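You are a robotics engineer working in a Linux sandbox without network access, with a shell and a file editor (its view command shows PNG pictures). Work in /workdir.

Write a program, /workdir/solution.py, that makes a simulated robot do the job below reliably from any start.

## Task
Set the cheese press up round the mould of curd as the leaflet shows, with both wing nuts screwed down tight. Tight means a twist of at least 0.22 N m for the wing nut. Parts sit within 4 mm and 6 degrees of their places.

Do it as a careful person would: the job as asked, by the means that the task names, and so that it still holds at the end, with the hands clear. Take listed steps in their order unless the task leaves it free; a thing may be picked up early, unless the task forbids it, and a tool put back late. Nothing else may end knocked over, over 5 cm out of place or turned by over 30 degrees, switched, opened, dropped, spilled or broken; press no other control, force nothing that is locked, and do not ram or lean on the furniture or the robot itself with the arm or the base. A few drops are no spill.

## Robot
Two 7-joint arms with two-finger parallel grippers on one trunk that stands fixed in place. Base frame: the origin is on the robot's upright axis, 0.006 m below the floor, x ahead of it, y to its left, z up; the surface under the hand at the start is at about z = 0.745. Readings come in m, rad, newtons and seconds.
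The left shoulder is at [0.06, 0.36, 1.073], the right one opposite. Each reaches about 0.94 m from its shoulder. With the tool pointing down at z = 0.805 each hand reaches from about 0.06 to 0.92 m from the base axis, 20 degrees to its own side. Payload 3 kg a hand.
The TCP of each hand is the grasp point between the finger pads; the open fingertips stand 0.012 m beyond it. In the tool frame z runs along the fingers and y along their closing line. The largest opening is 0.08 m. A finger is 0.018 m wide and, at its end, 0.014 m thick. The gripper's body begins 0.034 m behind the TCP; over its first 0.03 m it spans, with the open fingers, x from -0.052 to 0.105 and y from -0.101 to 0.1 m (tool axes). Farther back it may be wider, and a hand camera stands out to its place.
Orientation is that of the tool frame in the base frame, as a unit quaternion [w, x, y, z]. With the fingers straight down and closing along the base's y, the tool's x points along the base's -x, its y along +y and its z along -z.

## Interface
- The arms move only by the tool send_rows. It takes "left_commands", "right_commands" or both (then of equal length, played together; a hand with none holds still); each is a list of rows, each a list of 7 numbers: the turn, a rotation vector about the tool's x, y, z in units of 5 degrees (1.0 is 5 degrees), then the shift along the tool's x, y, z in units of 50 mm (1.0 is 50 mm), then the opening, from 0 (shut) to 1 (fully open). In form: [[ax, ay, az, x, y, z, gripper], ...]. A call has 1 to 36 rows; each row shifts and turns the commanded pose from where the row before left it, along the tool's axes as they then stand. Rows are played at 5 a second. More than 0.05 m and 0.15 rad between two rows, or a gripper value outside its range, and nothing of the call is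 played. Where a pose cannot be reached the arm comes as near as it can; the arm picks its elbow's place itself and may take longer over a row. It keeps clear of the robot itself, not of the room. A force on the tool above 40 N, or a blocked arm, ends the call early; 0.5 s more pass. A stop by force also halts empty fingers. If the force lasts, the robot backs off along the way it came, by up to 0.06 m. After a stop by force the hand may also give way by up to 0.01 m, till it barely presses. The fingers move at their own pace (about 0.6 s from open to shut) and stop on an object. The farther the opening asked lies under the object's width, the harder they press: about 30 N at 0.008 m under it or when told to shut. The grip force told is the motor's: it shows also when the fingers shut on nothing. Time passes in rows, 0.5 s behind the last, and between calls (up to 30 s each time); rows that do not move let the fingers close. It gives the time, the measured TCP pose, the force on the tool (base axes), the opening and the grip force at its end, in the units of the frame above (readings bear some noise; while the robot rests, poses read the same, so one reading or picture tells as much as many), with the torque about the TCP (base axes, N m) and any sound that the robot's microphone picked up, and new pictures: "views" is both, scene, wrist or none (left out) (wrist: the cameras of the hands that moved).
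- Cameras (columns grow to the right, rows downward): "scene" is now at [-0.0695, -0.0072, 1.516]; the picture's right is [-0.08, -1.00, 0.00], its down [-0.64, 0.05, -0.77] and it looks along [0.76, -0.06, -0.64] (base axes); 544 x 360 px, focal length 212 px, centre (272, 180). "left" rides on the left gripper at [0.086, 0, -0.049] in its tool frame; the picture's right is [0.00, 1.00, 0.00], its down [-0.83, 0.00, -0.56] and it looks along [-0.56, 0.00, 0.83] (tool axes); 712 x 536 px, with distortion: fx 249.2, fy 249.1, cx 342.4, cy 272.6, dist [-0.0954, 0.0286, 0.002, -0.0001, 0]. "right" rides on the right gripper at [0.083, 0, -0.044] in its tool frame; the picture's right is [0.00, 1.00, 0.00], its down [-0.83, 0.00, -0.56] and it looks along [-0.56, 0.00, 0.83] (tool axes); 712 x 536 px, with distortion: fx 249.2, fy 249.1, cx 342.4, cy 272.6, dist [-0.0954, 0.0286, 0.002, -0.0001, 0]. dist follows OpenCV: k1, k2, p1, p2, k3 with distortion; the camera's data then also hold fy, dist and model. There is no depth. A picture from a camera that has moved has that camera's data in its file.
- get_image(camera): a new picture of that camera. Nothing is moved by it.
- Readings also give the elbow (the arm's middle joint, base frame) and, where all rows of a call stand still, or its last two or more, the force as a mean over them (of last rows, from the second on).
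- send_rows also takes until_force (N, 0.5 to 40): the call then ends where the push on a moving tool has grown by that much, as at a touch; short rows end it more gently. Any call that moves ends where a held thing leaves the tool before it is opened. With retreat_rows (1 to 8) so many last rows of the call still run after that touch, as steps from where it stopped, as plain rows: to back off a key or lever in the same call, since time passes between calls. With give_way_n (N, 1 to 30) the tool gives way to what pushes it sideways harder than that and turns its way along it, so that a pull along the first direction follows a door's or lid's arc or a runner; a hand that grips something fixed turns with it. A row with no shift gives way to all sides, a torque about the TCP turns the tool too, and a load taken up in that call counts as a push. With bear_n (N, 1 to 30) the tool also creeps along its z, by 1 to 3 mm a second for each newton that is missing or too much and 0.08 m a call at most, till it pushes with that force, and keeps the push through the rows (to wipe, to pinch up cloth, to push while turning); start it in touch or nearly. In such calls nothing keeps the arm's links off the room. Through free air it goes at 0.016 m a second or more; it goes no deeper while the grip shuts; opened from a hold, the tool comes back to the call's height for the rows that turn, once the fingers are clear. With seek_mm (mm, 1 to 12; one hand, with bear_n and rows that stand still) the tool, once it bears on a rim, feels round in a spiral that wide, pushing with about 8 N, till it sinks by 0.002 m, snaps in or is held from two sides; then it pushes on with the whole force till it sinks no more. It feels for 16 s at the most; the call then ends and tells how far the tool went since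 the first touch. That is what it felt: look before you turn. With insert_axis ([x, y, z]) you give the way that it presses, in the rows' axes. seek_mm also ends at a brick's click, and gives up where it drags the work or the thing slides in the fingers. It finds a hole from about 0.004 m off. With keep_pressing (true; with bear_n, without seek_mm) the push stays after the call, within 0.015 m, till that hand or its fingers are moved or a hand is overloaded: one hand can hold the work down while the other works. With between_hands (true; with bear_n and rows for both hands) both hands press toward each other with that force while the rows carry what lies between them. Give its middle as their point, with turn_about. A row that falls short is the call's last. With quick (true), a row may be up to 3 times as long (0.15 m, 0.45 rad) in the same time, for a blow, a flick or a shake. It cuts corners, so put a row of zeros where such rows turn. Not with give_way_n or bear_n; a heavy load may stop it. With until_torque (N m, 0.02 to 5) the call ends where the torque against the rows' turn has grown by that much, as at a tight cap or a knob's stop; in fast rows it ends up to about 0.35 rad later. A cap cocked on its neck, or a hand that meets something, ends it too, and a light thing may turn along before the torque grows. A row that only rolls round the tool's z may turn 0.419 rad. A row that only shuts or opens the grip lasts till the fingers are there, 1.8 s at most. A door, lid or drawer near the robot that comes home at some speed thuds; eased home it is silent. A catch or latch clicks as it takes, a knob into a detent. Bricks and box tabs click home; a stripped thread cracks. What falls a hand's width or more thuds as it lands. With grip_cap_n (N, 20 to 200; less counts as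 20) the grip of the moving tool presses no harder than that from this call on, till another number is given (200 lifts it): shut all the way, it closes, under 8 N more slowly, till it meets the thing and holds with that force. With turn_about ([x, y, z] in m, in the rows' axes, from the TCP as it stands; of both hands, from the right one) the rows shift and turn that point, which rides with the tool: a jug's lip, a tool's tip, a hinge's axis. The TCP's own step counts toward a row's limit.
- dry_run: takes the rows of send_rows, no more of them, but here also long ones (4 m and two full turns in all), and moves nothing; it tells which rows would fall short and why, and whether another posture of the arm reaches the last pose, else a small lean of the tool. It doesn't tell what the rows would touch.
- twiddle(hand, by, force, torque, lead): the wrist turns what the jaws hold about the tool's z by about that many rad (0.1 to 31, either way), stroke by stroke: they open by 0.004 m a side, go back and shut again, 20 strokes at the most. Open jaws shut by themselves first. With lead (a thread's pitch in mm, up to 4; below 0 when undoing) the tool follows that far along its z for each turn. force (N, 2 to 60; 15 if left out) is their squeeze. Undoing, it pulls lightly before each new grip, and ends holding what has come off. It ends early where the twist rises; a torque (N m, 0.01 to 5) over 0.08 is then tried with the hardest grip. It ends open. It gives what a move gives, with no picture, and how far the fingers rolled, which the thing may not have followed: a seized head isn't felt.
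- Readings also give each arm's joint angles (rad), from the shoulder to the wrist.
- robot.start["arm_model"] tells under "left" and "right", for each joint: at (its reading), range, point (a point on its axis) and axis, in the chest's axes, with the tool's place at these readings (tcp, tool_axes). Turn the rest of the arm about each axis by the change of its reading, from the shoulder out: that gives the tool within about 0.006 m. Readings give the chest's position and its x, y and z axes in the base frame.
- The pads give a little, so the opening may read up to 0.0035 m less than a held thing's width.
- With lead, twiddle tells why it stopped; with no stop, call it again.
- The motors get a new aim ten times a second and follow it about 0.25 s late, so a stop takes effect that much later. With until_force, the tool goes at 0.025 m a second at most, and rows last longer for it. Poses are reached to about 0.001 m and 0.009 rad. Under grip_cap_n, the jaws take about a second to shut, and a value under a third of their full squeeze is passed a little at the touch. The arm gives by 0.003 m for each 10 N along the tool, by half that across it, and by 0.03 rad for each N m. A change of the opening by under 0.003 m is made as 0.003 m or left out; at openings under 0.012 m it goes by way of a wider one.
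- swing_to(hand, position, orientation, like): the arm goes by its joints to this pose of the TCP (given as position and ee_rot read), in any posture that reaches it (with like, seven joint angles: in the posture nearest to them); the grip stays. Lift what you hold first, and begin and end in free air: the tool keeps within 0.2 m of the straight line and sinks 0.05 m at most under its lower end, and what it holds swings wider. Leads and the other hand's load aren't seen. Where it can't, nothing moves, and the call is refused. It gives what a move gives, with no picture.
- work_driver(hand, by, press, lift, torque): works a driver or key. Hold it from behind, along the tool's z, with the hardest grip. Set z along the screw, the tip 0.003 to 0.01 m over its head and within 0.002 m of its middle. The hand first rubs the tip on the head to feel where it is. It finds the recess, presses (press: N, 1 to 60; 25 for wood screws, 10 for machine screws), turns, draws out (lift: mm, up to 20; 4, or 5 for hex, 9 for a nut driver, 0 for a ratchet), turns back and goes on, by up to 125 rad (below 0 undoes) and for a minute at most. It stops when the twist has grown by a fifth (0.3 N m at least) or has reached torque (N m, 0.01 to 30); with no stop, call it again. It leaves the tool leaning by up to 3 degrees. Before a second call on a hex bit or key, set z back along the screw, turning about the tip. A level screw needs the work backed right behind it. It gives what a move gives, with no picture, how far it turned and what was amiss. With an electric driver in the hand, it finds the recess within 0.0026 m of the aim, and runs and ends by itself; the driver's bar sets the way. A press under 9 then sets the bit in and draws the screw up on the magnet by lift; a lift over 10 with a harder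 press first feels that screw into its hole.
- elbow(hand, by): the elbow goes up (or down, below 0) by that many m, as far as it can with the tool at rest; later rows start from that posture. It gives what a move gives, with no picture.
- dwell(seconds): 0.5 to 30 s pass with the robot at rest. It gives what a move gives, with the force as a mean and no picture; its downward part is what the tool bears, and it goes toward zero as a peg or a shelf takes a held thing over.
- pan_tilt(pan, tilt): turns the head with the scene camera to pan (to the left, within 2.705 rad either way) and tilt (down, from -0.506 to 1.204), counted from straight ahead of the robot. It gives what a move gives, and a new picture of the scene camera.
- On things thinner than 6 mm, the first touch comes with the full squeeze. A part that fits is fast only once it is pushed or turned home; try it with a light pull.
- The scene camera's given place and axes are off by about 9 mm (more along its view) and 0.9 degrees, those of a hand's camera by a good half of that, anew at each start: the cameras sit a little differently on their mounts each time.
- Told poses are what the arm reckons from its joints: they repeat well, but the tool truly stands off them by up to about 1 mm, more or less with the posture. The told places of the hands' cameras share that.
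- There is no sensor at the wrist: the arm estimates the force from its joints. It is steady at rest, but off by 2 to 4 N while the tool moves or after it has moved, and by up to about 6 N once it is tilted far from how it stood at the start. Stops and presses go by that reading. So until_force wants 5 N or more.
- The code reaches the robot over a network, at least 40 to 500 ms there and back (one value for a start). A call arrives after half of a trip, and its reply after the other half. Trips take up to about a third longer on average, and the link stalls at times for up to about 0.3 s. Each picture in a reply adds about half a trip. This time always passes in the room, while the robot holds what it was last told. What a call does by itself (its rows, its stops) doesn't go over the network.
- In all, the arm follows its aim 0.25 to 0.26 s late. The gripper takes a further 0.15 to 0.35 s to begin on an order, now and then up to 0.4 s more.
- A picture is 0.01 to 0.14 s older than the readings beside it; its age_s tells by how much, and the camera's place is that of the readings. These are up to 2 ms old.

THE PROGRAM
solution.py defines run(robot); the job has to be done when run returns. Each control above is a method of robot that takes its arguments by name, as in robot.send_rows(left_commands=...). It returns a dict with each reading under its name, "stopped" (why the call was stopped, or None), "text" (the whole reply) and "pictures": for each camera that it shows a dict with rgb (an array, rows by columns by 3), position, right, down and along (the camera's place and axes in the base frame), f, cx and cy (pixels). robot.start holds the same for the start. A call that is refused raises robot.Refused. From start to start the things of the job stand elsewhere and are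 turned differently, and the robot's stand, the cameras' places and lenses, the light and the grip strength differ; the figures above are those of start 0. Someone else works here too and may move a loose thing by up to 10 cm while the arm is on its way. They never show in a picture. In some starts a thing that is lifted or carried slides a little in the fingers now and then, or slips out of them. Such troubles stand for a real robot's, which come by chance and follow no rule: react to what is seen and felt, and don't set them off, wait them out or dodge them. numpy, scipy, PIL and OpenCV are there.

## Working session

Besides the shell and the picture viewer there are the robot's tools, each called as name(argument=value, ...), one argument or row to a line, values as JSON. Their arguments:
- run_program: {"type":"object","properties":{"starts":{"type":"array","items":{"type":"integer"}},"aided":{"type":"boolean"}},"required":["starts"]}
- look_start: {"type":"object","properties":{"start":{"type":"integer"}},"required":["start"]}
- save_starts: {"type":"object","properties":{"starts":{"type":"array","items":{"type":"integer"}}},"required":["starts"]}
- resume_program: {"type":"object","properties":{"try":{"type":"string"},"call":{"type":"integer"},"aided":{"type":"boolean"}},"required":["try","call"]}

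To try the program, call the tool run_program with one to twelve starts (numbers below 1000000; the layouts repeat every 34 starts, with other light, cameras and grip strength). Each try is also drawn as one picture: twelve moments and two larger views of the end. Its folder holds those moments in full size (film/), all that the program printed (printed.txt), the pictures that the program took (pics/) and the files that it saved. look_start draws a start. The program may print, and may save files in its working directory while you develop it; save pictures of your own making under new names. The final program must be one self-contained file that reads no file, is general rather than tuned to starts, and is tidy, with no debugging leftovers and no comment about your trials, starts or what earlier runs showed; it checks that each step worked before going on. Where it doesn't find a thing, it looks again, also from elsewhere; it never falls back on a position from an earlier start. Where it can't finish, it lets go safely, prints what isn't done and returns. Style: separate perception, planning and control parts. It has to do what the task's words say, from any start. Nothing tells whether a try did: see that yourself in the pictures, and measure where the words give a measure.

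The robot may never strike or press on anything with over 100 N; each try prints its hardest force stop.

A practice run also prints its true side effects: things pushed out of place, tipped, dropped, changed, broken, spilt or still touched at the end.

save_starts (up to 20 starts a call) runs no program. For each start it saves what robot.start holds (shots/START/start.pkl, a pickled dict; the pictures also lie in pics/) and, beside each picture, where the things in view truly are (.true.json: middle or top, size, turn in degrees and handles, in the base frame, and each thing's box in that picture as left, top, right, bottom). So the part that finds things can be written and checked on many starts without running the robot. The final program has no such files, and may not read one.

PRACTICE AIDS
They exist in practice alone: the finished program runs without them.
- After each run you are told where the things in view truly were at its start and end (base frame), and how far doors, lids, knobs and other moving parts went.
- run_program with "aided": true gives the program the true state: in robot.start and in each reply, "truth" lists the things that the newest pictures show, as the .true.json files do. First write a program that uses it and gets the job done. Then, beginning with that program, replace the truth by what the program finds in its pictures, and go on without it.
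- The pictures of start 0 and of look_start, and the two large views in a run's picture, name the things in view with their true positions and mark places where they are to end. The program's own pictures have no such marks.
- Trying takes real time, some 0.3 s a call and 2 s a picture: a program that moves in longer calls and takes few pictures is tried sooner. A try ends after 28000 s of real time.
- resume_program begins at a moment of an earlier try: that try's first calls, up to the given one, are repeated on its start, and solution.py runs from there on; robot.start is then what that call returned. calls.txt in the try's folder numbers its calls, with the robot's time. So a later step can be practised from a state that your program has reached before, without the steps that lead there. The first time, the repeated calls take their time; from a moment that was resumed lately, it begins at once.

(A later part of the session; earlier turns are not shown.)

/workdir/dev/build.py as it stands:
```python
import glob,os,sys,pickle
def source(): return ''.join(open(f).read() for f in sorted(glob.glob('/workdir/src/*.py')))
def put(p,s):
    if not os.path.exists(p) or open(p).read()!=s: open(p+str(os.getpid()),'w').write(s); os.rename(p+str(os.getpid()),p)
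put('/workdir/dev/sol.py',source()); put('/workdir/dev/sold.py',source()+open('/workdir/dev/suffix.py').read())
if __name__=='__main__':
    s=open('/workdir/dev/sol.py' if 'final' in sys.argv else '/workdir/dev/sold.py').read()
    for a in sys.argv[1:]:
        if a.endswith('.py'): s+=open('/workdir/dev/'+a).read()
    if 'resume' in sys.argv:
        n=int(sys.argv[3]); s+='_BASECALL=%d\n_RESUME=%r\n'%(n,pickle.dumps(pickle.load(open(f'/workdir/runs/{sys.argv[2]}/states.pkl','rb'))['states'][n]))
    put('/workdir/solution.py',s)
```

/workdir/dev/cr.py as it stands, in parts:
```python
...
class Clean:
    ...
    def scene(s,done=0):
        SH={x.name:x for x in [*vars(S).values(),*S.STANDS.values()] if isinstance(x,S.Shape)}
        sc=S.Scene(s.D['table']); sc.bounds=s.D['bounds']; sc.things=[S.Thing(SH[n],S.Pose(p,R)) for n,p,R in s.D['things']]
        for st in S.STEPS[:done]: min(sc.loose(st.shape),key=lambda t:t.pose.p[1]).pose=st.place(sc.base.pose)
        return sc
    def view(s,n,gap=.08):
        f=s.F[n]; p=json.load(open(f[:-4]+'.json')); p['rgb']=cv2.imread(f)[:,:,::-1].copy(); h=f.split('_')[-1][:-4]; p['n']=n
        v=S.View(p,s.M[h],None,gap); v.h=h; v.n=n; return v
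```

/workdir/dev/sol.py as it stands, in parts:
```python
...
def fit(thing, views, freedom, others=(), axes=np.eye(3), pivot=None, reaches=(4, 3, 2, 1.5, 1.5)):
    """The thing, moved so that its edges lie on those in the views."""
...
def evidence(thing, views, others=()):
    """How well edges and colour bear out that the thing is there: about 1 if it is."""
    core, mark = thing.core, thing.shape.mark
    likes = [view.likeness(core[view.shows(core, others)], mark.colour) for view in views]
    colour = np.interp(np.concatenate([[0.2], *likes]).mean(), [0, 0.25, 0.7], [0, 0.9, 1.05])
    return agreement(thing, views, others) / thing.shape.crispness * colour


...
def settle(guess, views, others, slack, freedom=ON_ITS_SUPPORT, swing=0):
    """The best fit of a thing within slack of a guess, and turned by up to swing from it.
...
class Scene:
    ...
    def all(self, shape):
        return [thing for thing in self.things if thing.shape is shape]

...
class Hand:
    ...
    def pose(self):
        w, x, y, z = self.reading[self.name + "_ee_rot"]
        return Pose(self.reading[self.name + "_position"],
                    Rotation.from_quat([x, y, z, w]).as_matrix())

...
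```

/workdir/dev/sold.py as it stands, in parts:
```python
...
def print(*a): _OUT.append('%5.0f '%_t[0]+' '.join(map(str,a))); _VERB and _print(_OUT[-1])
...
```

```bash
cd /workdir/dev; python - <<'E'
from cr import *
C=Clean('029_start391')
sc=C.scene(1)
m=sc.all(S.MOULD)[0]
ims=[]
for n in (80,82,124,126,162,164):
    if n not in C.F: continue
    v=C.view(n)
    others=sc.others(m)
    seen=S.fit(S.settle(m,[v],others,.014),[v],S.ON_ITS_SUPPORT,others)
    print(n,v.h,S.evidence(seen,[v],others),1000*(seen.pose.p-m.pose.p))
E
cat ../src/e_planning.py
```

```text
82 left 0.873879482568529 [-0.8641  0.4534  0.    ]
126 left 0.7884260824041479 [-1.1064  0.9828  0.    ]
164 left 0.8073125908235755 [-0.9778  0.0622  0.    ]
# =====================================================================================
# Planning
# =====================================================================================

DOWN = np.diag([-1.0, 1.0, -1.0])
WIDE_OPEN = 0.08
BARRED = 100  # the cost of what can't be done
DRAG_STEP = 0.02
ROOMY = 0.03  # more clearance than this is of no further use


def tool_pose(point, twist, pointing=-Z):
    """With no twist, the hand's camera is on the side towards the robot."""
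    return Pose(point, aligning(-Z, pointing) @ turn(Z, twist) @ DOWN)


def twist_of(pose):
    return bearing(-aligning(pose.R[:, 2], -Z) @ pose.R[:, 0])


def beads(a, b, radius):
    """Spheres (x, y, z, radius) strung from a to b."""
    a, b = np.array([*a, radius]), np.array([*b, radius])
    count = int(norm(b - a) / radius) + 1
    return a + (b - a) * (np.arange(count + 1) / count)[:, None]


HAND = np.vstack(
    [beads((s * x, -y, z), (s * x, y, z), radius) for s in (-1, 1)
     for x, y, z, radius in ((0.011, 0.093, -0.043, 0.009), (0.010, 0.088, -0.066, 0.015),
                             (0.015, 0.085, -0.095, 0.018))]
    + [beads((0, -0.03, -0.044), (0, 0.03, -0.044), 0.01),
       beads((-0.038, 0, -0.061), (-0.038, 0, -0.073), 0.019),
       beads((0.088, 0, -0.065), (0.099, 0, -0.068), 0.021),
       beads((0.035, 0, -0.097), (0.08, 0, -0.075), 0.007),
       beads((0, -0.045, -0.14), (0, 0.045, -0.14), 0.047)])
FINGER = np.vstack([beads((x, 0.005, 0.007), (x, 0.0095, 0.007), 0.005) for x in (-0.004, 0.004)]
                   + [beads((0, 0.008, -0.002), (0, 0.018, -0.024), 0.009)])


def finger_beads(gap):
    one = FINGER + [0, gap / 2, 0, 0]
    return np.vstack([one, one * [1, -1, 1, 1]])


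def carried(pose, spheres):
    return np.c_[pose.outer(spheres[:, :3]), spheres[:, 3]]


def dots(points):
    return np.c_[points, np.zeros(len(points))]


def clearance(spheres, things, floor=-np.inf):
    """The least distance from the spheres to the things and to a level floor, up to ROOMY."""
    least = min(ROOMY, (spheres[:, 2] - spheres[:, 3]).min() - floor)
    for thing in things:
        reach = thing.shape.extent + least + spheres[:, 3]
        near = spheres[norm(spheres[:, :3] - thing.middle) < reach]
        if len(near):
            least = min(least, (thing.distance(near[:, :3]) - near[:, 3]).min())
    return least


class Limb:
    """What an arm reaches, and the room that it takes up, with its elbow up."""

    UPPER_ARM, FOREARM, STRETCH, ROLL = 0.3266, 0.3928, 0.715, 156

    def __init__(self, side, shoulder):
        self.side, self.shoulder = side, shoulder  # side is 1 on the left, -1 on the right

    @lru_cache(maxsize=8)
    def posture(self, pose, sway):
        """The last joint's hub, the wrist's centre, the elbow, and the forearm's axis.

        The sway tips the arm's plane to the right.
        """
        axis = pose.R[:, 2]
        hub = pose.p - 0.207 * axis
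        up = Z - sway * self.leftwards(pose)
        forearm = unit(hub - self.shoulder) - 0.6 * up
        for _ in range(2):
            ahead = forearm + 2 * abs(sway) * up
            wrist = hub - 0.088 * unit(ahead - (ahead @ axis) * axis)
            length = norm(wrist - self.shoulder)
            line = (wrist - self.shoulder) / length
            down = unit((line @ up) * line - up)
            dip = np.arccos(min((self.FOREARM ** 2 + length ** 2 - self.UPPER_ARM ** 2)
                                / (2 * self.FOREARM * length), 1))
            forearm = np.cos(dip + 0.21) * line + np.sin(dip + 0.21) * down
        return hub, wrist, wrist - self.FOREARM * (np.cos(dip) * line + np.sin(dip) * down), forearm

    def leftwards(self, pose):
        return unit(cross(Z, pose.p - 0.207 * pose.R[:, 2] - self.shoulder))

    def roll(self, pose):
        """How far the last joint stands from the middle of its range."""
        return wrap(bearing(-self.posture(pose, 0)[3] @ pose.R) + 45 * self.side)

    def strain(self, pose):
        """Zero for an easy pose, more towards the joints' limits, BARRED beyond them."""
        _, wrist, _, forearm = self.posture(pose, 0)
        line, axis = wrist - self.shoulder, pose.R[:, 2]
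        swing = angle_between(cross(axis, forearm), cross(line, Z))
        spare = np.array([(self.STRETCH - norm(line)) / 0.02, (norm(line) - 0.3) / 0.05,
                          (self.ROLL - abs(self.roll(pose))) / 30, (100 - swing) / 30,
                          (angle_between(forearm, axis) - 5) / 15])
        return np.maximum(1 - spare, 0).sum() + BARRED * (spare.min() < 0)

    def body(self, pose):
        """Spheres round the forearm, the wrist and the hand, without the fingers.

        An arm whose tool leans sideways may sway along with it, so it takes up more room.
        """
        spheres, lean = [carried(pose, HAND)], pose.R[:, 2] @ self.leftwards(pose)
        for sway in np.arange(0, min(2.5 * abs(lean), 0.5) + 0.1, 0.25) * np.sign(lean):
            hub, wrist, elbow, _ = self.posture(pose, sway)
            fork = wrist + 0.075 * self.side * unit(cross(wrist - hub, pose.R[:, 2]))
            spheres += [beads(hub, wrist, 0.066), beads(wrist, elbow, 0.07),
                        beads(fork, (wrist + elbow) / 2, 0.068)]
        return np.vstack(spheres)

    def touching(self, point, lean, inwards, twist):
        """The tool's pose with its shut fingertips down on a point, leaning away from the arm."""
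        away = bearing(point - self.shoulder) - self.side * inwards
        pose = tool_pose(point, away + twist, turn(Z, away) @ turn(Y, -lean) @ -Z)
        return pose + pose.R @ (np.clip(10 * pose.R[2], -1, 1) * [0.009, 0.014, 0.012])

    def between(self, a, b, step=0.015, degrees=6.0):
        """Poses on from a to b, twisting the way round that the last joint allows."""
        twists = [twist_of(a), twist_of(b)]
        swing = bearing(b.p - self.shoulder) - bearing(a.p - self.shoulder)
        about = self.roll(b) - self.roll(a) + swing
        by = about + wrap(twists[1] - twists[0] - about)
        lean = angle_between(a.R[:, 2], b.R[:, 2])
        count = int(max(norm(b.p - a.p) / step, (abs(by) + lean) / degrees)) + 1
        for share in np.arange(1, count + 1) / count:
            yield tool_pose(a.p + share * (b.p - a.p), twists[0] + share * by,
                            unit(a.R[:, 2] + share * (b.R[:, 2] - a.R[:, 2])))


@dataclass(frozen=True)
class Handling:
    """How a part is taken."""

    width: float  # between the pads
    gap: float  # the opening to come and go with
    level: float  # of the pads' middle above the part's foot
    floor: float  # the fingertips stay this far above its foot
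    lift: float  # that brings it clear of its peg
    spots: tuple = ((0.0, 0.0),)  # for the pads, seen from above; they close along the part's y
    leans: tuple = (0, 15, 30, 45)
    drop: float = 0.0005  # it is let go this far above its seat
    slack: float = 0.003  # or, at a touch, this far
    cants: tuple = (0,)
    tips: tuple = (0,)  # it rights itself if it is set down tipped by so much
    roll: float = 0  # about the fingers; 90 takes a fallen part by its ends


HANDLING = {
    TRAY: Handling(0.004, 0.020, 0.017, 0.009, 0.02, ((0, 0.060), (0, -0.060)), (0, 15, 30)),
    MOULD: Handling(0.0035, 0.024, 0.070, 0.0, 0.02, ((0, 0.0435), (0, -0.0435))),
    FOLLOWER: Handling(0.022, 0.040, 0.023, 0.013, 0.02),
    PUSHER: Handling(0.040, 0.060, 0.045, 0.0, 0.02),
    PRESSURE_BAR: Handling(0.036, 0.052, 0.011, 0.003, 0.02, ((-0.047, 0), (-0.054, 0)), (0, 10)),
    TOP_BAR: Handling(0.036, 0.052, 0.010, 0.003, 0.02, ((0, 0), (-0.025, 0), (-0.05, 0)),
                      (0, 10, 20)),
    SPRING: Handling(0.020, 0.034, 0.038, 0.0, 0.04, slack=0.012),
    WASHER: Handling(0.024, 0.038, 0.003, -0.008, 0.025, drop=0.006, slack=0.011),
    NUT: Handling(0.0176, 0.030, 0.009, 0.002, 0.025, leans=(0, 10, 20, 30)),
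    PIN: Handling(0.016, 0.034, 0.075, 0.0, 0.04, slack=0.008),
}
NUT_ON_ITS_ROD = replace(HANDLING[NUT], level=0.0105)
NUT_BY_ITS_WINGS = [Handling(0.0037, 0.013, 0.018, 0.012, 0.025, ((-0.016, 0), (0.016, 0))),
                    Handling(0.039, 0.047, 0.017, 0.010, 0.025, leans=(0,), roll=90)]
BAR_BY_ITS_END = replace(HANDLING[TOP_BAR], leans=(0, 18, 28, 38), cants=(0, 6),
                         spots=((-0.097, 0), (0.097, 0)))


def from_its_side(width, level, tips=(0,), leans=(*range(30, 91, 6), 100, 110, 120, 135), **more):
    return Handling(width, width + 0.009, level, 0.0005, 0.025, leans=leans, tips=tips, **more)


# The ways to take a part that has fallen over. The first is the best for standing it up.
WHEN_FALLEN = {
    MOULD: [from_its_side(0.0035, 0.070, spots=HANDLING[MOULD].spots)],
    PUSHER: [from_its_side(0.040, 0.045), from_its_side(0.040, 0.015),
             from_its_side(0.060, 0.030, leans=(90,), roll=90)],
    SPRING: [from_its_side(0.020, 0.031, (0, -9, 9)), from_its_side(0.020, 0.020),
             from_its_side(0.020, 0.009), from_its_side(0.040, 0.020, leans=(90,), roll=90)],
    NUT: [from_its_side(0.039, 0.014, (0, -20, 20)),
          from_its_side(0.019, 0.009, leans=(90, 120), roll=90)],
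    PIN: [from_its_side(0.016, 0.075),
          *(from_its_side(0.007, level) for level in (0.05, 0.03, 0.01))],
}


def handlings(thing):
    """The ways to take a part as it lies, the usual one first."""
    ways = [HANDLING[thing.shape], *NUT_BY_ITS_WINGS * (thing.shape is NUT)]
    if thing.fallen:
        ways = WHEN_FALLEN.get(thing.shape, [])
    return ways + [replace(way, gap=way.width + 0.006) for way in ways[:1]]


def facings(thing):
    """The axes that a part may be reckoned to have. The y of a fallen one is level."""
    if not thing.fallen:
        return [pose.R for pose in same_looks(thing.shape, thing.pose)]
    return [axes_of(cross(up, thing.pose.R[:, 2]), thing.pose.R[:, 2]) for up in (Z, -Z)]


def tip_level(pose, gap):
    """The level of the fingers' lowest corner."""
    return pose.p[2] - abs(pose.R[2]) @ [0.009, gap / 2 + 0.014, 0.012]


@dataclass(frozen=True)
class Grasp:
    """A way to take a part."""

    rules: Handling
    facing: np.ndarray  # the axes that the part is reckoned to have
    spot: tuple = (0, 0)
    lean: float = 0  # about the closing line
    cant: float = 0  # of the closing line, which adds to the reach

    def on(self, thing):
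        """The tool's pose for this grasp of the thing as it now lies."""
        frame = Pose(thing.pose.p, aligning(self.facing[:, 2], thing.pose.R[:, 2]) @ self.facing)
        if thing.shape.period or thing.fallen:
            frame = min((Pose(frame.p, axes) for axes in facings(thing)), key=frame.angle_to)
        cant = turn(X, self.cant * np.sign(frame.R[0, 1]))
        pads = frame @ Pose((*self.spot, self.rules.level), cant @ DOWN @ turn(Y, self.lean))
        pose = pads @ standing(-PAD_MIDDLE * Z, self.rules.roll)
        return pose + max(thing.lowest + self.rules.floor - tip_level(pose, self.rules.gap), 0) * Z


@dataclass
class Seat:
    """Where a part belongs, and from how far above it has to be let down."""

    pose: Pose
    entry: float


@dataclass
class Transfer:
    limb: Limb
    grasp: Grasp
    seat: Seat
    cost: float


@dataclass
class Drag:
    bar: Thing
    limb: Limb
    press: Pose  # of the tool, in the bar's frame
    track: list  # the bar's poses
    cost: float


class Planner:
    """Chooses arms, grasps and ways among the things of a scene."""

    def __init__(self, scene, limbs):
        self.scene, self.limbs = scene, limbs
        self.tried = []  # the tool's poses at earlier grasps, so that a failed one gives way

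    def column_cost(self, limb, pose, rise, gap, thing):
        """How awkward it is to come straight down to this pose, at a thing, and to leave it."""
        strain = max(limb.strain(pose), limb.strain(pose + rise * Z))
        if strain >= BARRED:
            return strain + 20
        steps = np.linspace(0, rise, int(rise / 0.026) + 2)[:, None, None] * [0, 0, 1, 0]
        others = self.scene.others(thing)
        body = clearance(np.vstack(limb.body(pose) + steps), others, self.scene.table)
        cost = strain + 3 * (1 - body / ROOMY) ** 2
        if body < 0.002:
            return BARRED + cost
        between_tips = flat(pose.outer(0.012 * Z)) + tip_level(pose, gap) * Z
        beside = [other for other in others if other.distance(between_tips) > 0.003]
        fingers = clearance(np.vstack(carried(pose, finger_beads(gap)) + steps), beside)
        return cost + max(1 - fingers / 0.01, 0) + BARRED * (fingers < 0.001)

    def grasp_cost(self, limb, pose, rise, rules, thing):
        return (self.column_cost(limb, pose, rise, rules.gap, thing) + abs(limb.roll(pose)) / 400
                + 3 * abs(pose.R[2, 1]))

    def pick_cost(self, limb, thing, grasp):
        pose = grasp.on(thing)
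        cost = self.grasp_cost(limb, pose, 0.05, grasp.rules, thing)
        cost += sum(norm(pose.p - old.p) < 0.008 and pose.angle_to(old) < 20 for old in self.tried)
        return BARRED if cost < BARRED and clearance(carried(pose, HAND), [thing]) < 0.003 else cost

    def placing(self, limb, thing, rules, hold, seat):
        """The cost and the tool's pose for seating a part that has this pose in the hand."""
        options, seated = [], thing.at(seat.pose)
        ways = ([seat.pose.R], [0]) if seated.fallen else (facings(seated), rules.tips)
        for axes, tip in itertools.product(*ways):
            pose = Pose(seat.pose.p, axes) @ hold.inverse()
            pose = pose.turned(turn(pose.R[:, 1], tip), seat.pose.p)
            options.append((self.grasp_cost(limb, pose, seat.entry + 0.02, rules, thing)
                            + abs(tip) / 30, pose))
        return min(options, key=first)

    def styles(self, rules):
        """Arms and grasps to take a part with, the most upright first."""
        leans = sorted({s * lean for lean in rules.leans for s in (-1, 1)}, key=abs)
        for lean, cant, spot in itertools.product(leans, rules.cants, rules.spots):
            for limb in self.limbs:
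                yield limb, Grasp(rules, np.eye(3), spot, lean, cant)

    def picks(self, thing, ways):
        """The cost, arm and grasp of each style in which the thing can be taken, the best first."""
        found = []
        for limb, style in itertools.chain(*map(self.styles, ways)):
            cost = abs(style.lean) / (60 if thing.fallen else 20) + 10 * abs(style.spot[0])
            grasps = (replace(style, facing=axes) for axes in facings(thing))
            found.append(min(((cost + self.pick_cost(limb, thing, grasp), limb, grasp)
                              for grasp in grasps), key=first))
        return sorted((pick for pick in found if pick[0] < BARRED), key=first)

    def transfer(self, thing, seat, picks=None):
        """The best way to take a part so that the same grasp seats it, or None."""
        best = Transfer(None, None, seat, BARRED)
        for cost, limb, grasp in picks or self.picks(thing, handlings(thing)[:1]):
            if cost < best.cost:
                hold = grasp.on(thing).inverse() @ thing.pose
                cost += self.placing(limb, thing, grasp.rules, hold, seat)[0]
                best = min(best, Transfer(limb, grasp, seat, cost), key=lambda plan: plan.cost)
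        return best if best.limb else None

    def next_part(self, shape):
        """Of the loose parts of a kind: one that is half fitted, else one that can be taken."""
        return min(self.scene.loose(shape), key=lambda thing: (
            -self.scene.sunk(thing), not self.picks(thing, handlings(thing)[:1]), thing.pose.p[1]))

    def handy_test(self, thing, seat=None):
        """A test of whether the part, standing at some pose, would be easy to take to the seat.

        With no seat: whether it would be easy to lift by one of its ends.
        """
        rules = replace(HANDLING[thing.shape], leans=(0, 10)) if seat else BAR_BY_ITS_END
        upright, grasps = thing.at(Pose()), []
        for limb, style in self.styles(rules):
            pose = style.on(upright)
            if not seat or self.placing(limb, thing, rules, pose.inverse(), seat)[0] < 3:
                grasps += [(limb, look @ pose) for look in same_looks(thing.shape, Pose())]
        limit = 0.8 if seat else 1.6
        return lambda place: any(
            self.column_cost(limb, place @ pose, 0.05, rules.gap + 0.01, thing) < limit
            for limb, pose in grasps)

    def free_places(self, thing, attitude=np.eye(3)):
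        """Poses in which the table has room for the thing, the nearest first."""
        model = posed(thing.shape, attitude)
        places = (standing(spot, yaw) @ model.pose for spot in self.scene.spots_for(thing)
                  for yaw in range(0, 360 if model.fallen else thing.shape.period or 1, 30))
        return (place for place in places if self.scene.on_table(thing.at(place))
                and clearance(dots(thing.at(place).skin), self.scene.others(thing)) >= ROOMY)

    def lay_bys(self, limb, now, load):
        """Poses of the tool from which its load, as it is held, can be let down on free table."""
        others = self.scene.others(load)
        for spot in self.scene.spots_for(load):
            for by in (0, -45, 45, -90, 90):
                pose = now.turned(turn(Z, by), load.middle) + (spot - load.middle)
                pose += (load.middle[2] - load.lowest + 0.01) * Z
                there = load.at(pose @ now.inverse() @ load.pose)
                if (self.scene.on_table(there) and clearance(dots(there.skin), others) > 0.02
                        and self.column_cost(limb, pose, 0.05, WIDE_OPEN, load) < 3):
                    yield pose + 0.04 * Z

    def transfer_to_any(self, thing, ways, places):
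        """The best of the first few transfers that there are to these places; or None."""
        picks = self.picks(thing, ways)
        plans = (self.transfer(thing, Seat(place, 0.0), picks)
                 for place in itertools.islice(places, 300 * bool(picks)))
        return cheapest(itertools.islice(filter(None, plans), 5))

    def relay(self, thing, seat):
        """A transfer to a free place on the table from which the part is easy to take; or None."""
        places = filter(self.handy_test(thing, seat), self.free_places(thing))
        if thing.shape in BARS:
            return self.transfer_to_any(thing, [BAR_BY_ITS_END], places)
        ways = [replace(way, leans=[lean for lean in way.leans if lean < 80])
                for way in handlings(thing)]
        return self.transfer_to_any(thing, ways, itertools.islice(places, 60))

    def turn_round(self, thing):
        """A transfer that lays a fallen part down so that it can be stood up; or None."""
        def promising(place):
            upright = Seat(standing(flat(place.p) + self.scene.table * Z, place.yaw), 0.0)
            return self.transfer(thing.at(place), upright)

        axis = thing.pose.R[:, 2]
        places = self.free_places(thing, aligning(axis, unit(flat(axis))) @ thing.pose.R)
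        return self.transfer_to_any(thing, handlings(thing), filter(promising, places))

    def room_test(self, limb, now, gap, load):
        """A measure of the room round the arm, the hand and its load at any pose of the tool."""
        things, extras = self.scene.others(load), finger_beads(gap)
        if load:
            extras = np.vstack([extras, dots(now.inner(load.skin))])
        return lambda pose: clearance(np.vstack([limb.body(pose), carried(pose, extras)]), things,
                                      self.scene.table)

    def rest_pose(self, limb):
        """High up at the arm's own side of the work, out of the other arm's way."""
        aside = max(limb.side * 0.52, self.scene.bounds[0][1] + 0.02)
        return tool_pose((0.68, aside, ROUGH_TABLE + 0.36), -20 * limb.side)

    def way_up(self, limb, pose, gap):
        """The highest pose, up to well over the rods, to which an empty hand can rise straight."""
        room = self.room_test(limb, pose, gap, None)
        while pose.p[2] < self.scene.table + ROD_TOP + 0.07:
            higher = pose + 0.02 * Z
            if limb.strain(higher) >= BARRED or room(higher) < min(room(pose), 0.004) - 0.002:
                break
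            pose = higher
        return pose

    def side_view(self, limb, now, hover, gap, load=None):
        """A pose near the hovering one from which the camera sees its target another way."""
        room, level = self.room_test(limb, now, gap, load), turn(Z, twist_of(hover))
        for rise, shift in itertools.product(
                (0.015, 0.04, 0.08), ((0.06, 0.025), (0.06, -0.025), (0.03, 0.04), (0.03, -0.04),
                                      (0, 0.05), (0, -0.05), (-0.02, 0.05), (-0.02, -0.05))):
            pose = hover + level @ (*shift, rise)
            if limb.strain(pose) < BARRED and room(pose) > 0.012:
                return pose
        return hover

    def sighting_poses(self, limb, now, hover, gap, load):
        """Poses from which the camera sees past the load to its seat, and last the hovering one."""
        room = self.room_test(limb, now, gap, load)
        asides = (-0.1, -0.045, 0.045, 0.1) if load.shape in BARS else ()
        beside = [hover @ Pose(aside * Y) for aside in asides]
        beside = [pose for pose in beside if limb.strain(pose) < BARRED and room(pose) > 0.012]
        beside.sort(key=lambda pose: norm(pose.p - now.p))
        return [*(beside[:3] or [self.side_view(limb, now, hover, gap, load)]), hover]

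    def route(self, limb, start, goal, gap, load=None):
        """The corners of a free way from start to goal, or None. A load is carried low."""
        room = self.room_test(limb, start, gap, load)
        ends = [(end.p, room(end) - 0.002) for end in (start, goal)]

        def free(pose):
            wanted = min(0.016, *(have + 0.3 * max(norm(pose.p - p) - 0.06, 0) for p, have in ends))
            reached = limb.strain(pose) < BARRED or norm(pose.p - start.p) < 0.03
            return reached and room(pose) >= wanted

        for vias in self.detours(limb, start, goal, 4 if load else 0):
            if all(map(free, vias)):
                legs = list(zip([start] + vias, vias + [goal]))
                if all(free(pose) for leg in legs for pose in limb.between(*leg)):
                    return vias + [goal]
        return None

    def detours(self, limb, start, goal, height_cost):
        """Pairs of poses to pass through, the cheapest first."""
        yield []
        straight = [start, *limb.between(start, goal)]
        low, high = min(start.p[2], goal.p[2]), self.scene.table + 0.42
        dice, count = np.random.default_rng(0), 1200
        shares = np.sort(dice.uniform(-0.4, 1.4, (2, count, 2)).clip(0, 1))
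        points = start.p + shares[0, ..., None] * (goal.p - start.p)
        points += dice.normal(0, 0.09, (count, 2, 3)) * (dice.random((count, 2, 1)) < 0.6)
        points[..., 2] = low + (high - low) * dice.random((count, 1)) ** 1.5
        points[..., 2] = np.maximum(points[..., 2], [start.p[2], goal.p[2]])
        cost = (norm(points[:, 0] - start.p) + norm(points[:, 1] - points[:, 0])
                + norm(goal.p - points[:, 1]) + height_cost * points[..., 2].max(1))
        for i in np.argsort(cost):
            yield [Pose(point, straight[round(share * (len(straight) - 1))].R)
                   for point, share in zip(points[i], shares[1, i])]

    def track(self, limb, bar, along, goal):
        """The poses of a bar that an arm draws by one point till it meets a goal; or none."""
        others = self.scene.others(bar)
        margin = min(0.005, clearance(dots(bar.skin), others) - 0.001)
        order, seen = itertools.count(), set()
        queue = [(0, next(order), [bar.pose])]
        while queue and len(seen) < 2500:
            spent, _, poses = heapq.heappop(queue)
            slid = bar.at(poses[-1])
            cell = (*np.round(slid.pose.p[:2] / [0.007, 0.016]), round(slid.pose.yaw / 6))
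            if cell in seen or not self.scene.on_table(slid):
                continue
            room = clearance(dots(slid.skin), others)
            if room < margin:
                continue
            seen.add(cell)
            if len(poses) > 1 and goal(slid.pose):
                return poses
            point = slid.pose.outer(along * X)
            for pull in (DRAG_STEP * heading(way) for way in range(0, 360, 15)):
                homewards = slid.pose.R @ pull @ unit(flat(limb.shoulder - point)) / DRAG_STEP
                if homewards > -0.5 and pull[0] * np.sign(along) > -0.4 * DRAG_STEP:
                    trailing = along * pull[1] / (along ** 2 + 0.08 ** 2)
                    pose = slid.pose.turned(spin(trailing * Z), point) + slid.pose.R @ pull
                    effort = 1 + 4 * abs(trailing) + 3 * max(-homewards, 0) + (room < 0.012)
                    heapq.heappush(queue, (spent + effort, next(order), poses + [pose]))
        return []

    def press(self, limb, bar, along, track):
        """The drag by shut fingertips that takes a bar the farthest and safest along a track."""
        others, point = self.scene.others(bar), bar.pose.outer((along, 0, bar.shape.height))

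        def drag_for(choice):
            pose = limb.touching(point, *choice)
            press, rooms = bar.pose.inverse() @ pose, []
            for pose in (pose + 0.025 * Z, *(place @ press for place in track)):
                strain, room = limb.strain(pose), 0
                if strain <= BARRED:
                    room = clearance(limb.body(pose), others, self.scene.table)
                rooms.append(room - 0.002 * strain)
                if rooms[-1] < 0.002:
                    break
            kept = [room for room in rooms if room >= 0.002]
            cost, left = BARRED + 10 * (3 - len(kept)), len(track) + 1 - len(kept)
            if len(kept) > 2:
                cost = 3 * bool(left) + left + len(kept) / 10 + 4 * (1 - min(kept) / ROOMY) ** 2
            cost += choice[0] / 200 - np.tanh(min(rooms[-1], 0) / ROOMY) + strain % BARRED / 10
            return Drag(bar, limb, press, track[:len(kept) - 1], cost)

        best = differential_evolution(lambda choice: drag_for(choice).cost,
                                      [(5, 58), (-20, 100), (-90, 270)],
                                      maxiter=25, popsize=12, tol=0, seed=0, polish=False)
        return drag_for(best.x)

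    def drag(self, bar, goal):
        """A way to slide a bar to, or at least towards, a pose that meets a goal; or None."""
        drags = []
        for limb, along in itertools.product(self.limbs, (-0.083, 0, 0.083)):
            if norm(flat(bar.pose.outer(along * X) - limb.shoulder)) < 0.94:
                track = self.track(limb, bar, along, goal)
                drags.append(track and self.press(limb, bar, along, track))
        return cheapest(drags)

    def shift(self, thing, seat):
        """The drag or the relay that brings an awkwardly placed part nearer to hand; or None."""
        if thing.shape not in BARS:
            return self.relay(thing, seat) or thing.fallen and self.turn_round(thing)
        drag = self.drag(thing, self.handy_test(thing, seat))
        if drag and drag.cost < 2.5:
            return drag
        return (self.relay(thing, seat)
                or cheapest([drag, self.drag(thing, self.handy_test(thing))])
                or self.make_way(thing))

    def steadying(self, limb, nut):
        """The pose in which a hand bears on the base while the other one turns a nut; or None."""
        corners = self.scene.base.pose.outer(lattice([-0.1, 0.1], [-0.055, 0.055], [BASE_TOP]))
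        corner = corners[norm(corners - limb.shoulder).argmin()]
        options = []
        for choice in lattice([30, 40, 50, 60], range(-20, 61, 20), range(-90, 270, 45)):
            pose = limb.touching(corner, *choice)
            if clearance(limb.body(pose + 0.03 * Z), [Thing(SWEEP, nut.pose)]) > 0.02:
                options.append((self.column_cost(limb, pose + 0.01 * Z, 0.02, 0, None)
                                + choice[0] / 100 + abs(limb.roll(pose)) / 400, pose))
        cost, pose = min(options, key=first, default=(BARRED, None))
        return pose if cost < BARRED else None

    def make_way(self, bar):
        """A drag that takes the other bar well away from this one; or None."""
        others = [thing for shape in BARS for thing in self.scene.loose(shape) if thing is not bar]
        return cheapest(self.drag(other, lambda pose: norm(pose.p - bar.pose.p) > 0.42)
                        for other in others if norm(other.pose.p - bar.pose.p) < 0.40)


def cheapest(plans):
    return min((plan for plan in plans if plan and plan.cost < BARRED), key=lambda plan: plan.cost,
               default=None)


def survey_poses(limb, round_number):
    """Poses high above the table from which a hand's camera sees it all; others in each round."""
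    shift = 0.03 * min(round_number, 1) * heading(100.0 * round_number)
    return [tool_pose((x, limb.side * y, ROUGH_TABLE + z) + shift, limb.side * twist)
            for x, y, z, twist in ((0.60, 0.36, 0.34, 0), (0.75, 0.32, 0.33, 20),
                                   (0.70, 0.24, 0.33, -110), (0.72, 0.12, 0.33, -25),
                                   (0.63, 0.04, 0.34, -70))]
```

```bash
cd /workdir/dev; cat falltest.py; cat ../src/b_shapes.py; rm -rf ../data/src_030; cp -r ../src ../data/src_030
```

```text
from tscene import *
rng=np.random.default_rng(int(sys.argv[1]))
for k in range(int(sys.argv[2])):
    i=rng.choice([3,5,10,12]); n=rng.integers(34); sc,P=scene(n,i); st=S.STEPS[i]; t=sc.loose(st.shape)[0]; seat=S.Seat(st.place(sc.base.pose),st.entry-st.level)
    A=S.FALLS[t.shape]; p0=t.pose.p
    while 1:
        t.pose=S.standing(p0+rng.normal(0,.04,3),rng.uniform(0,360))@S.posed(t.shape,A[rng.integers(len(A))]).pose; t.pose=sc.resting(t,sc.others(t)).pose
        if t.middle[2]<sc.table+.021 and t.fallen: break
    msg='%d %s tilt %.0f head %.0f:'%(n,t.shape.name,t.pose.tilt,S.bearing(t.pose.R[:,2]))
    for _ in range(4):
        if not t.fallen: break
        t0=time.time(); d=P.shift(t,seat)
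        if not d: msg+=' NONE %.0fs'%(time.time()-t0); break
        g=d.grasp.on(t); hold=g.inverse()@t.pose; c,e=P.placing(d.limb,t,d.grasp.rules,hold,d.seat); t1=time.time()
        rm=[1000*S.clearance(d.limb.body(x),sc.others(t),sc.table) for x in (g,e)]
        t.pose=(g+.025*S.Z)@hold; r=P.route(d.limb,g+.025*S.Z,e+.018*S.Z,.02,t); t.pose=g@hold; r0=P.route(d.limb,P.rest_pose(d.limb),g+.045*S.Z,.03); t.pose=e@hold; t.pose=sc.resting(t,sc.others(t)).pose
        msg+=' [%s lean%d tilts %d/%d room %d/%d c%.1f way %d%d -> %.0f, %.0f+%.0fs]'%('RL'[d.limb.side>0],d.grasp.lean,180-g.tilt,180-e.tilt,*rm,d.cost,len(r0 or []),len(r or []),t.pose.tilt,t1-t0,time.time()-t1)
    tr=not t.fallen and P.transfer(t,seat); print(msg,tr and 'ok %.1f'%tr.cost,flush=True)
# =====================================================================================
# The shapes of the things
# =====================================================================================

ROD_X = 0.088
ROD_TOP = 0.246
BASE_TOP = 0.030
NUT_DOWN = 0.2315  # the level of a nut that meets its washer
PITCH = 0.00125
BOARD_TOP = 0.008
PEDESTAL_TOP = 0.018
PAD_MIDDLE = 0.005  # beyond the TCP


def bar_shape(name, height, colour, holes):
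    return Shape(name, [Box((0.2196, 0.0356, height - 0.0004), (0, 0, height / 2), colour)],
                 [((x, 0, height), 0.005 if x else 0.0045) for x in holes], period=180)


THREADS = Shape("threads", [Cylinder(0.0038, ROD_TOP - 0.014, ROD_TOP - 0.0008, "steel", x=x)
                            for x in (-ROD_X, ROD_X)],
                [((x, 0, ROD_TOP), 0.0031) for x in (-ROD_X, ROD_X)], period=180)
CENTRE_HOLE = Shape("centre hole", [Box((0.12, 0.0356, 0.0156), (0, 0, 0.2203), "walnut")],
                    [((0, 0, 0.2283), 0.0045)], period=180)
IRONWORK = Shape("rods and ring",
                 [*THREADS.solids,
                  *(Cylinder(radius, BASE_TOP, top, "steel", x=x) for x in (-ROD_X, ROD_X)
                    for radius, top in ((0.004, ROD_TOP - 0.021), (0.008, BASE_TOP + 0.0015)))],
                 [*THREADS.rings, ((0, 0, 0.036), 0.0675)], period=180)
BASE = Shape("press base",
             [Box((0.238, 0.148, 0.0278), (0, 0, BASE_TOP / 2), "wood"), *IRONWORK.solids],
             IRONWORK.rings, period=180, crispness=0.65)
BOARD = Shape("fittings board", [Box((0.199, 0.199, 0.0074), (0, 0, BOARD_TOP / 2), "oak")],
              period=90)
LEAFLET = Shape("leaflet", [Box((0.42, 0.002, 0.297), (0, -0.028, 0.1325), "white",
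                                turn(X, -27))],
                period=360, mark=Box((0.42, 0.02, 0.01), (0, -0.085, 0.005), "white"))
TRAY = Shape("whey tray", [Cylinder(0.0619, 0.001, 0.0235, "blue")], [((0, 0, 0.0235), 0.0581)])
MOULD = Shape("cheese mould", [Cylinder(0.045, 0.001, 0.0795, "cream")], [((0, 0, 0.0795), 0.0414)])
FOLLOWER = Shape("follower disc", [Cylinder(0.0401, 0.0005, 0.0095, "orange"),
                                   Cylinder(0.0108, 0.0095, 0.0308, "orange")])
PUSHER = Shape("pusher block", [Cylinder(0.020, 0, 0.0594, "wood")], [((0, 0, 0), 0.0125)])
SEAM = Shape("pusher's seam", [Cylinder(0.0185, 0, 0.0594)], [((0, 0, 0.0243), 0.020)])
PRESSURE_BAR = bar_shape("pressure bar", 0.018, "wood", (-ROD_X, ROD_X))
TOP_BAR = bar_shape("top bar", 0.016, "walnut", (-ROD_X, 0, ROD_X))
BARS = (PRESSURE_BAR, TOP_BAR)
SPRING = Shape("press spring", [Cylinder(0.0099, 0.0022, 0.0387, "green")],
               [((0, 0, level), 0.0063) for level in (0.0022, 0.0387)], crispness=0.66)
WASHER = Shape("steel washer", [Cylinder(0.0119, 0.0023, 0.0027, "steel")],
               [((0, 0, 0.0027), 0.0046)])
WASHER_UP_CLOSE = Shape("washer with its rim", [Cylinder(0.0119, 0.0002, 0.0027, "steel")],
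                        WASHER.rings)
WING = np.array([(8.3, 4.2), (18.4, 9.5), (19.3, 18.6), (17.5, 21.4), (13.0, 21.7), (9.8, 18.7),
                 (7.2, 11.1)]) / 1000
NUT = Shape("wing nut", [Cylinder(0.0088, 0.0003, 0.0108, "brass"),
                         *(Plate(WING * [side, 1], 0.0037, "brass") for side in (-1, 1))],
            [((0, 0, 0.0108), 0.0047)], period=180, crispness=0.52)
PIN = Shape("gauge pin", [Cylinder(0.0079, 0.0683, 0.0817, "red"),
                          Cylinder(0.0035, 0, 0.068, "brass")], crispness=0.42)
FENCE = Shape("end of the known room", [Box((0.8, 0.2, 1.0), (0, -0.1, 0.5))])
SWEEP = Shape("room for a hand that turns a nut", [Cylinder(0.17, 0.02, 0.6)])
STANDS = {PIN: Shape("socket", [Cylinder(0.010, 0, 0.026)]),
          SPRING: Shape("peg", [Cylinder(0.004, 0, 0.026)]),
          WASHER: Shape("pedestal", [Cylinder(0.007, -0.010, -0.001), Cylinder(0.002, 0, 0.005)])}

# The attitudes in which a part may come to rest when it has fallen over.
ON_ITS_SIDE = turn(X, 90)
FALLS = {**dict.fromkeys((MOULD, PUSHER, SPRING, PIN), [ON_ITS_SIDE]),
         NUT: [turn(X, 126), *(ON_ITS_SIDE @ turn(Z, roll) for roll in (-20, 0, 20))]}


@dataclass(frozen=True)
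class Step:
    """A part's place in the press."""

    shape: Shape
    x: float  # along the base
    level: float  # of the part's foot above the table
    entry: float  # the level from which it has to be let straight down
    guide: Shape = IRONWORK  # the thing that it is aimed by
    guide_level: float = 0.0

    def place(self, base_pose):
        return base_pose @ Pose((self.x, 0, self.level))


def on_both_rods(shape, level):
    return [Step(shape, x, level, ROD_TOP, THREADS) for x in (-ROD_X, ROD_X)]


STEPS = [Step(TRAY, 0, 0.031, 0.039),
         Step(MOULD, 0, 0.035, 0.055),
         Step(FOLLOWER, 0, 0.085, 0.115, MOULD, 0.035),
         Step(PUSHER, 0, 0.095, 0.117, FOLLOWER, 0.085),
         Step(PRESSURE_BAR, 0, 0.155, ROD_TOP, THREADS),
         *on_both_rods(SPRING, 0.173),
         Step(TOP_BAR, 0, 0.213, ROD_TOP, THREADS),
         *on_both_rods(WASHER, 0.229),
         *on_both_rods(NUT, 0.239),
         Step(PIN, 0, 0.173, 0.229, CENTRE_HOLE)]
```

```bash
cd /workdir/dev; python lint.py long; python build.py
```

```text
(no output)
```

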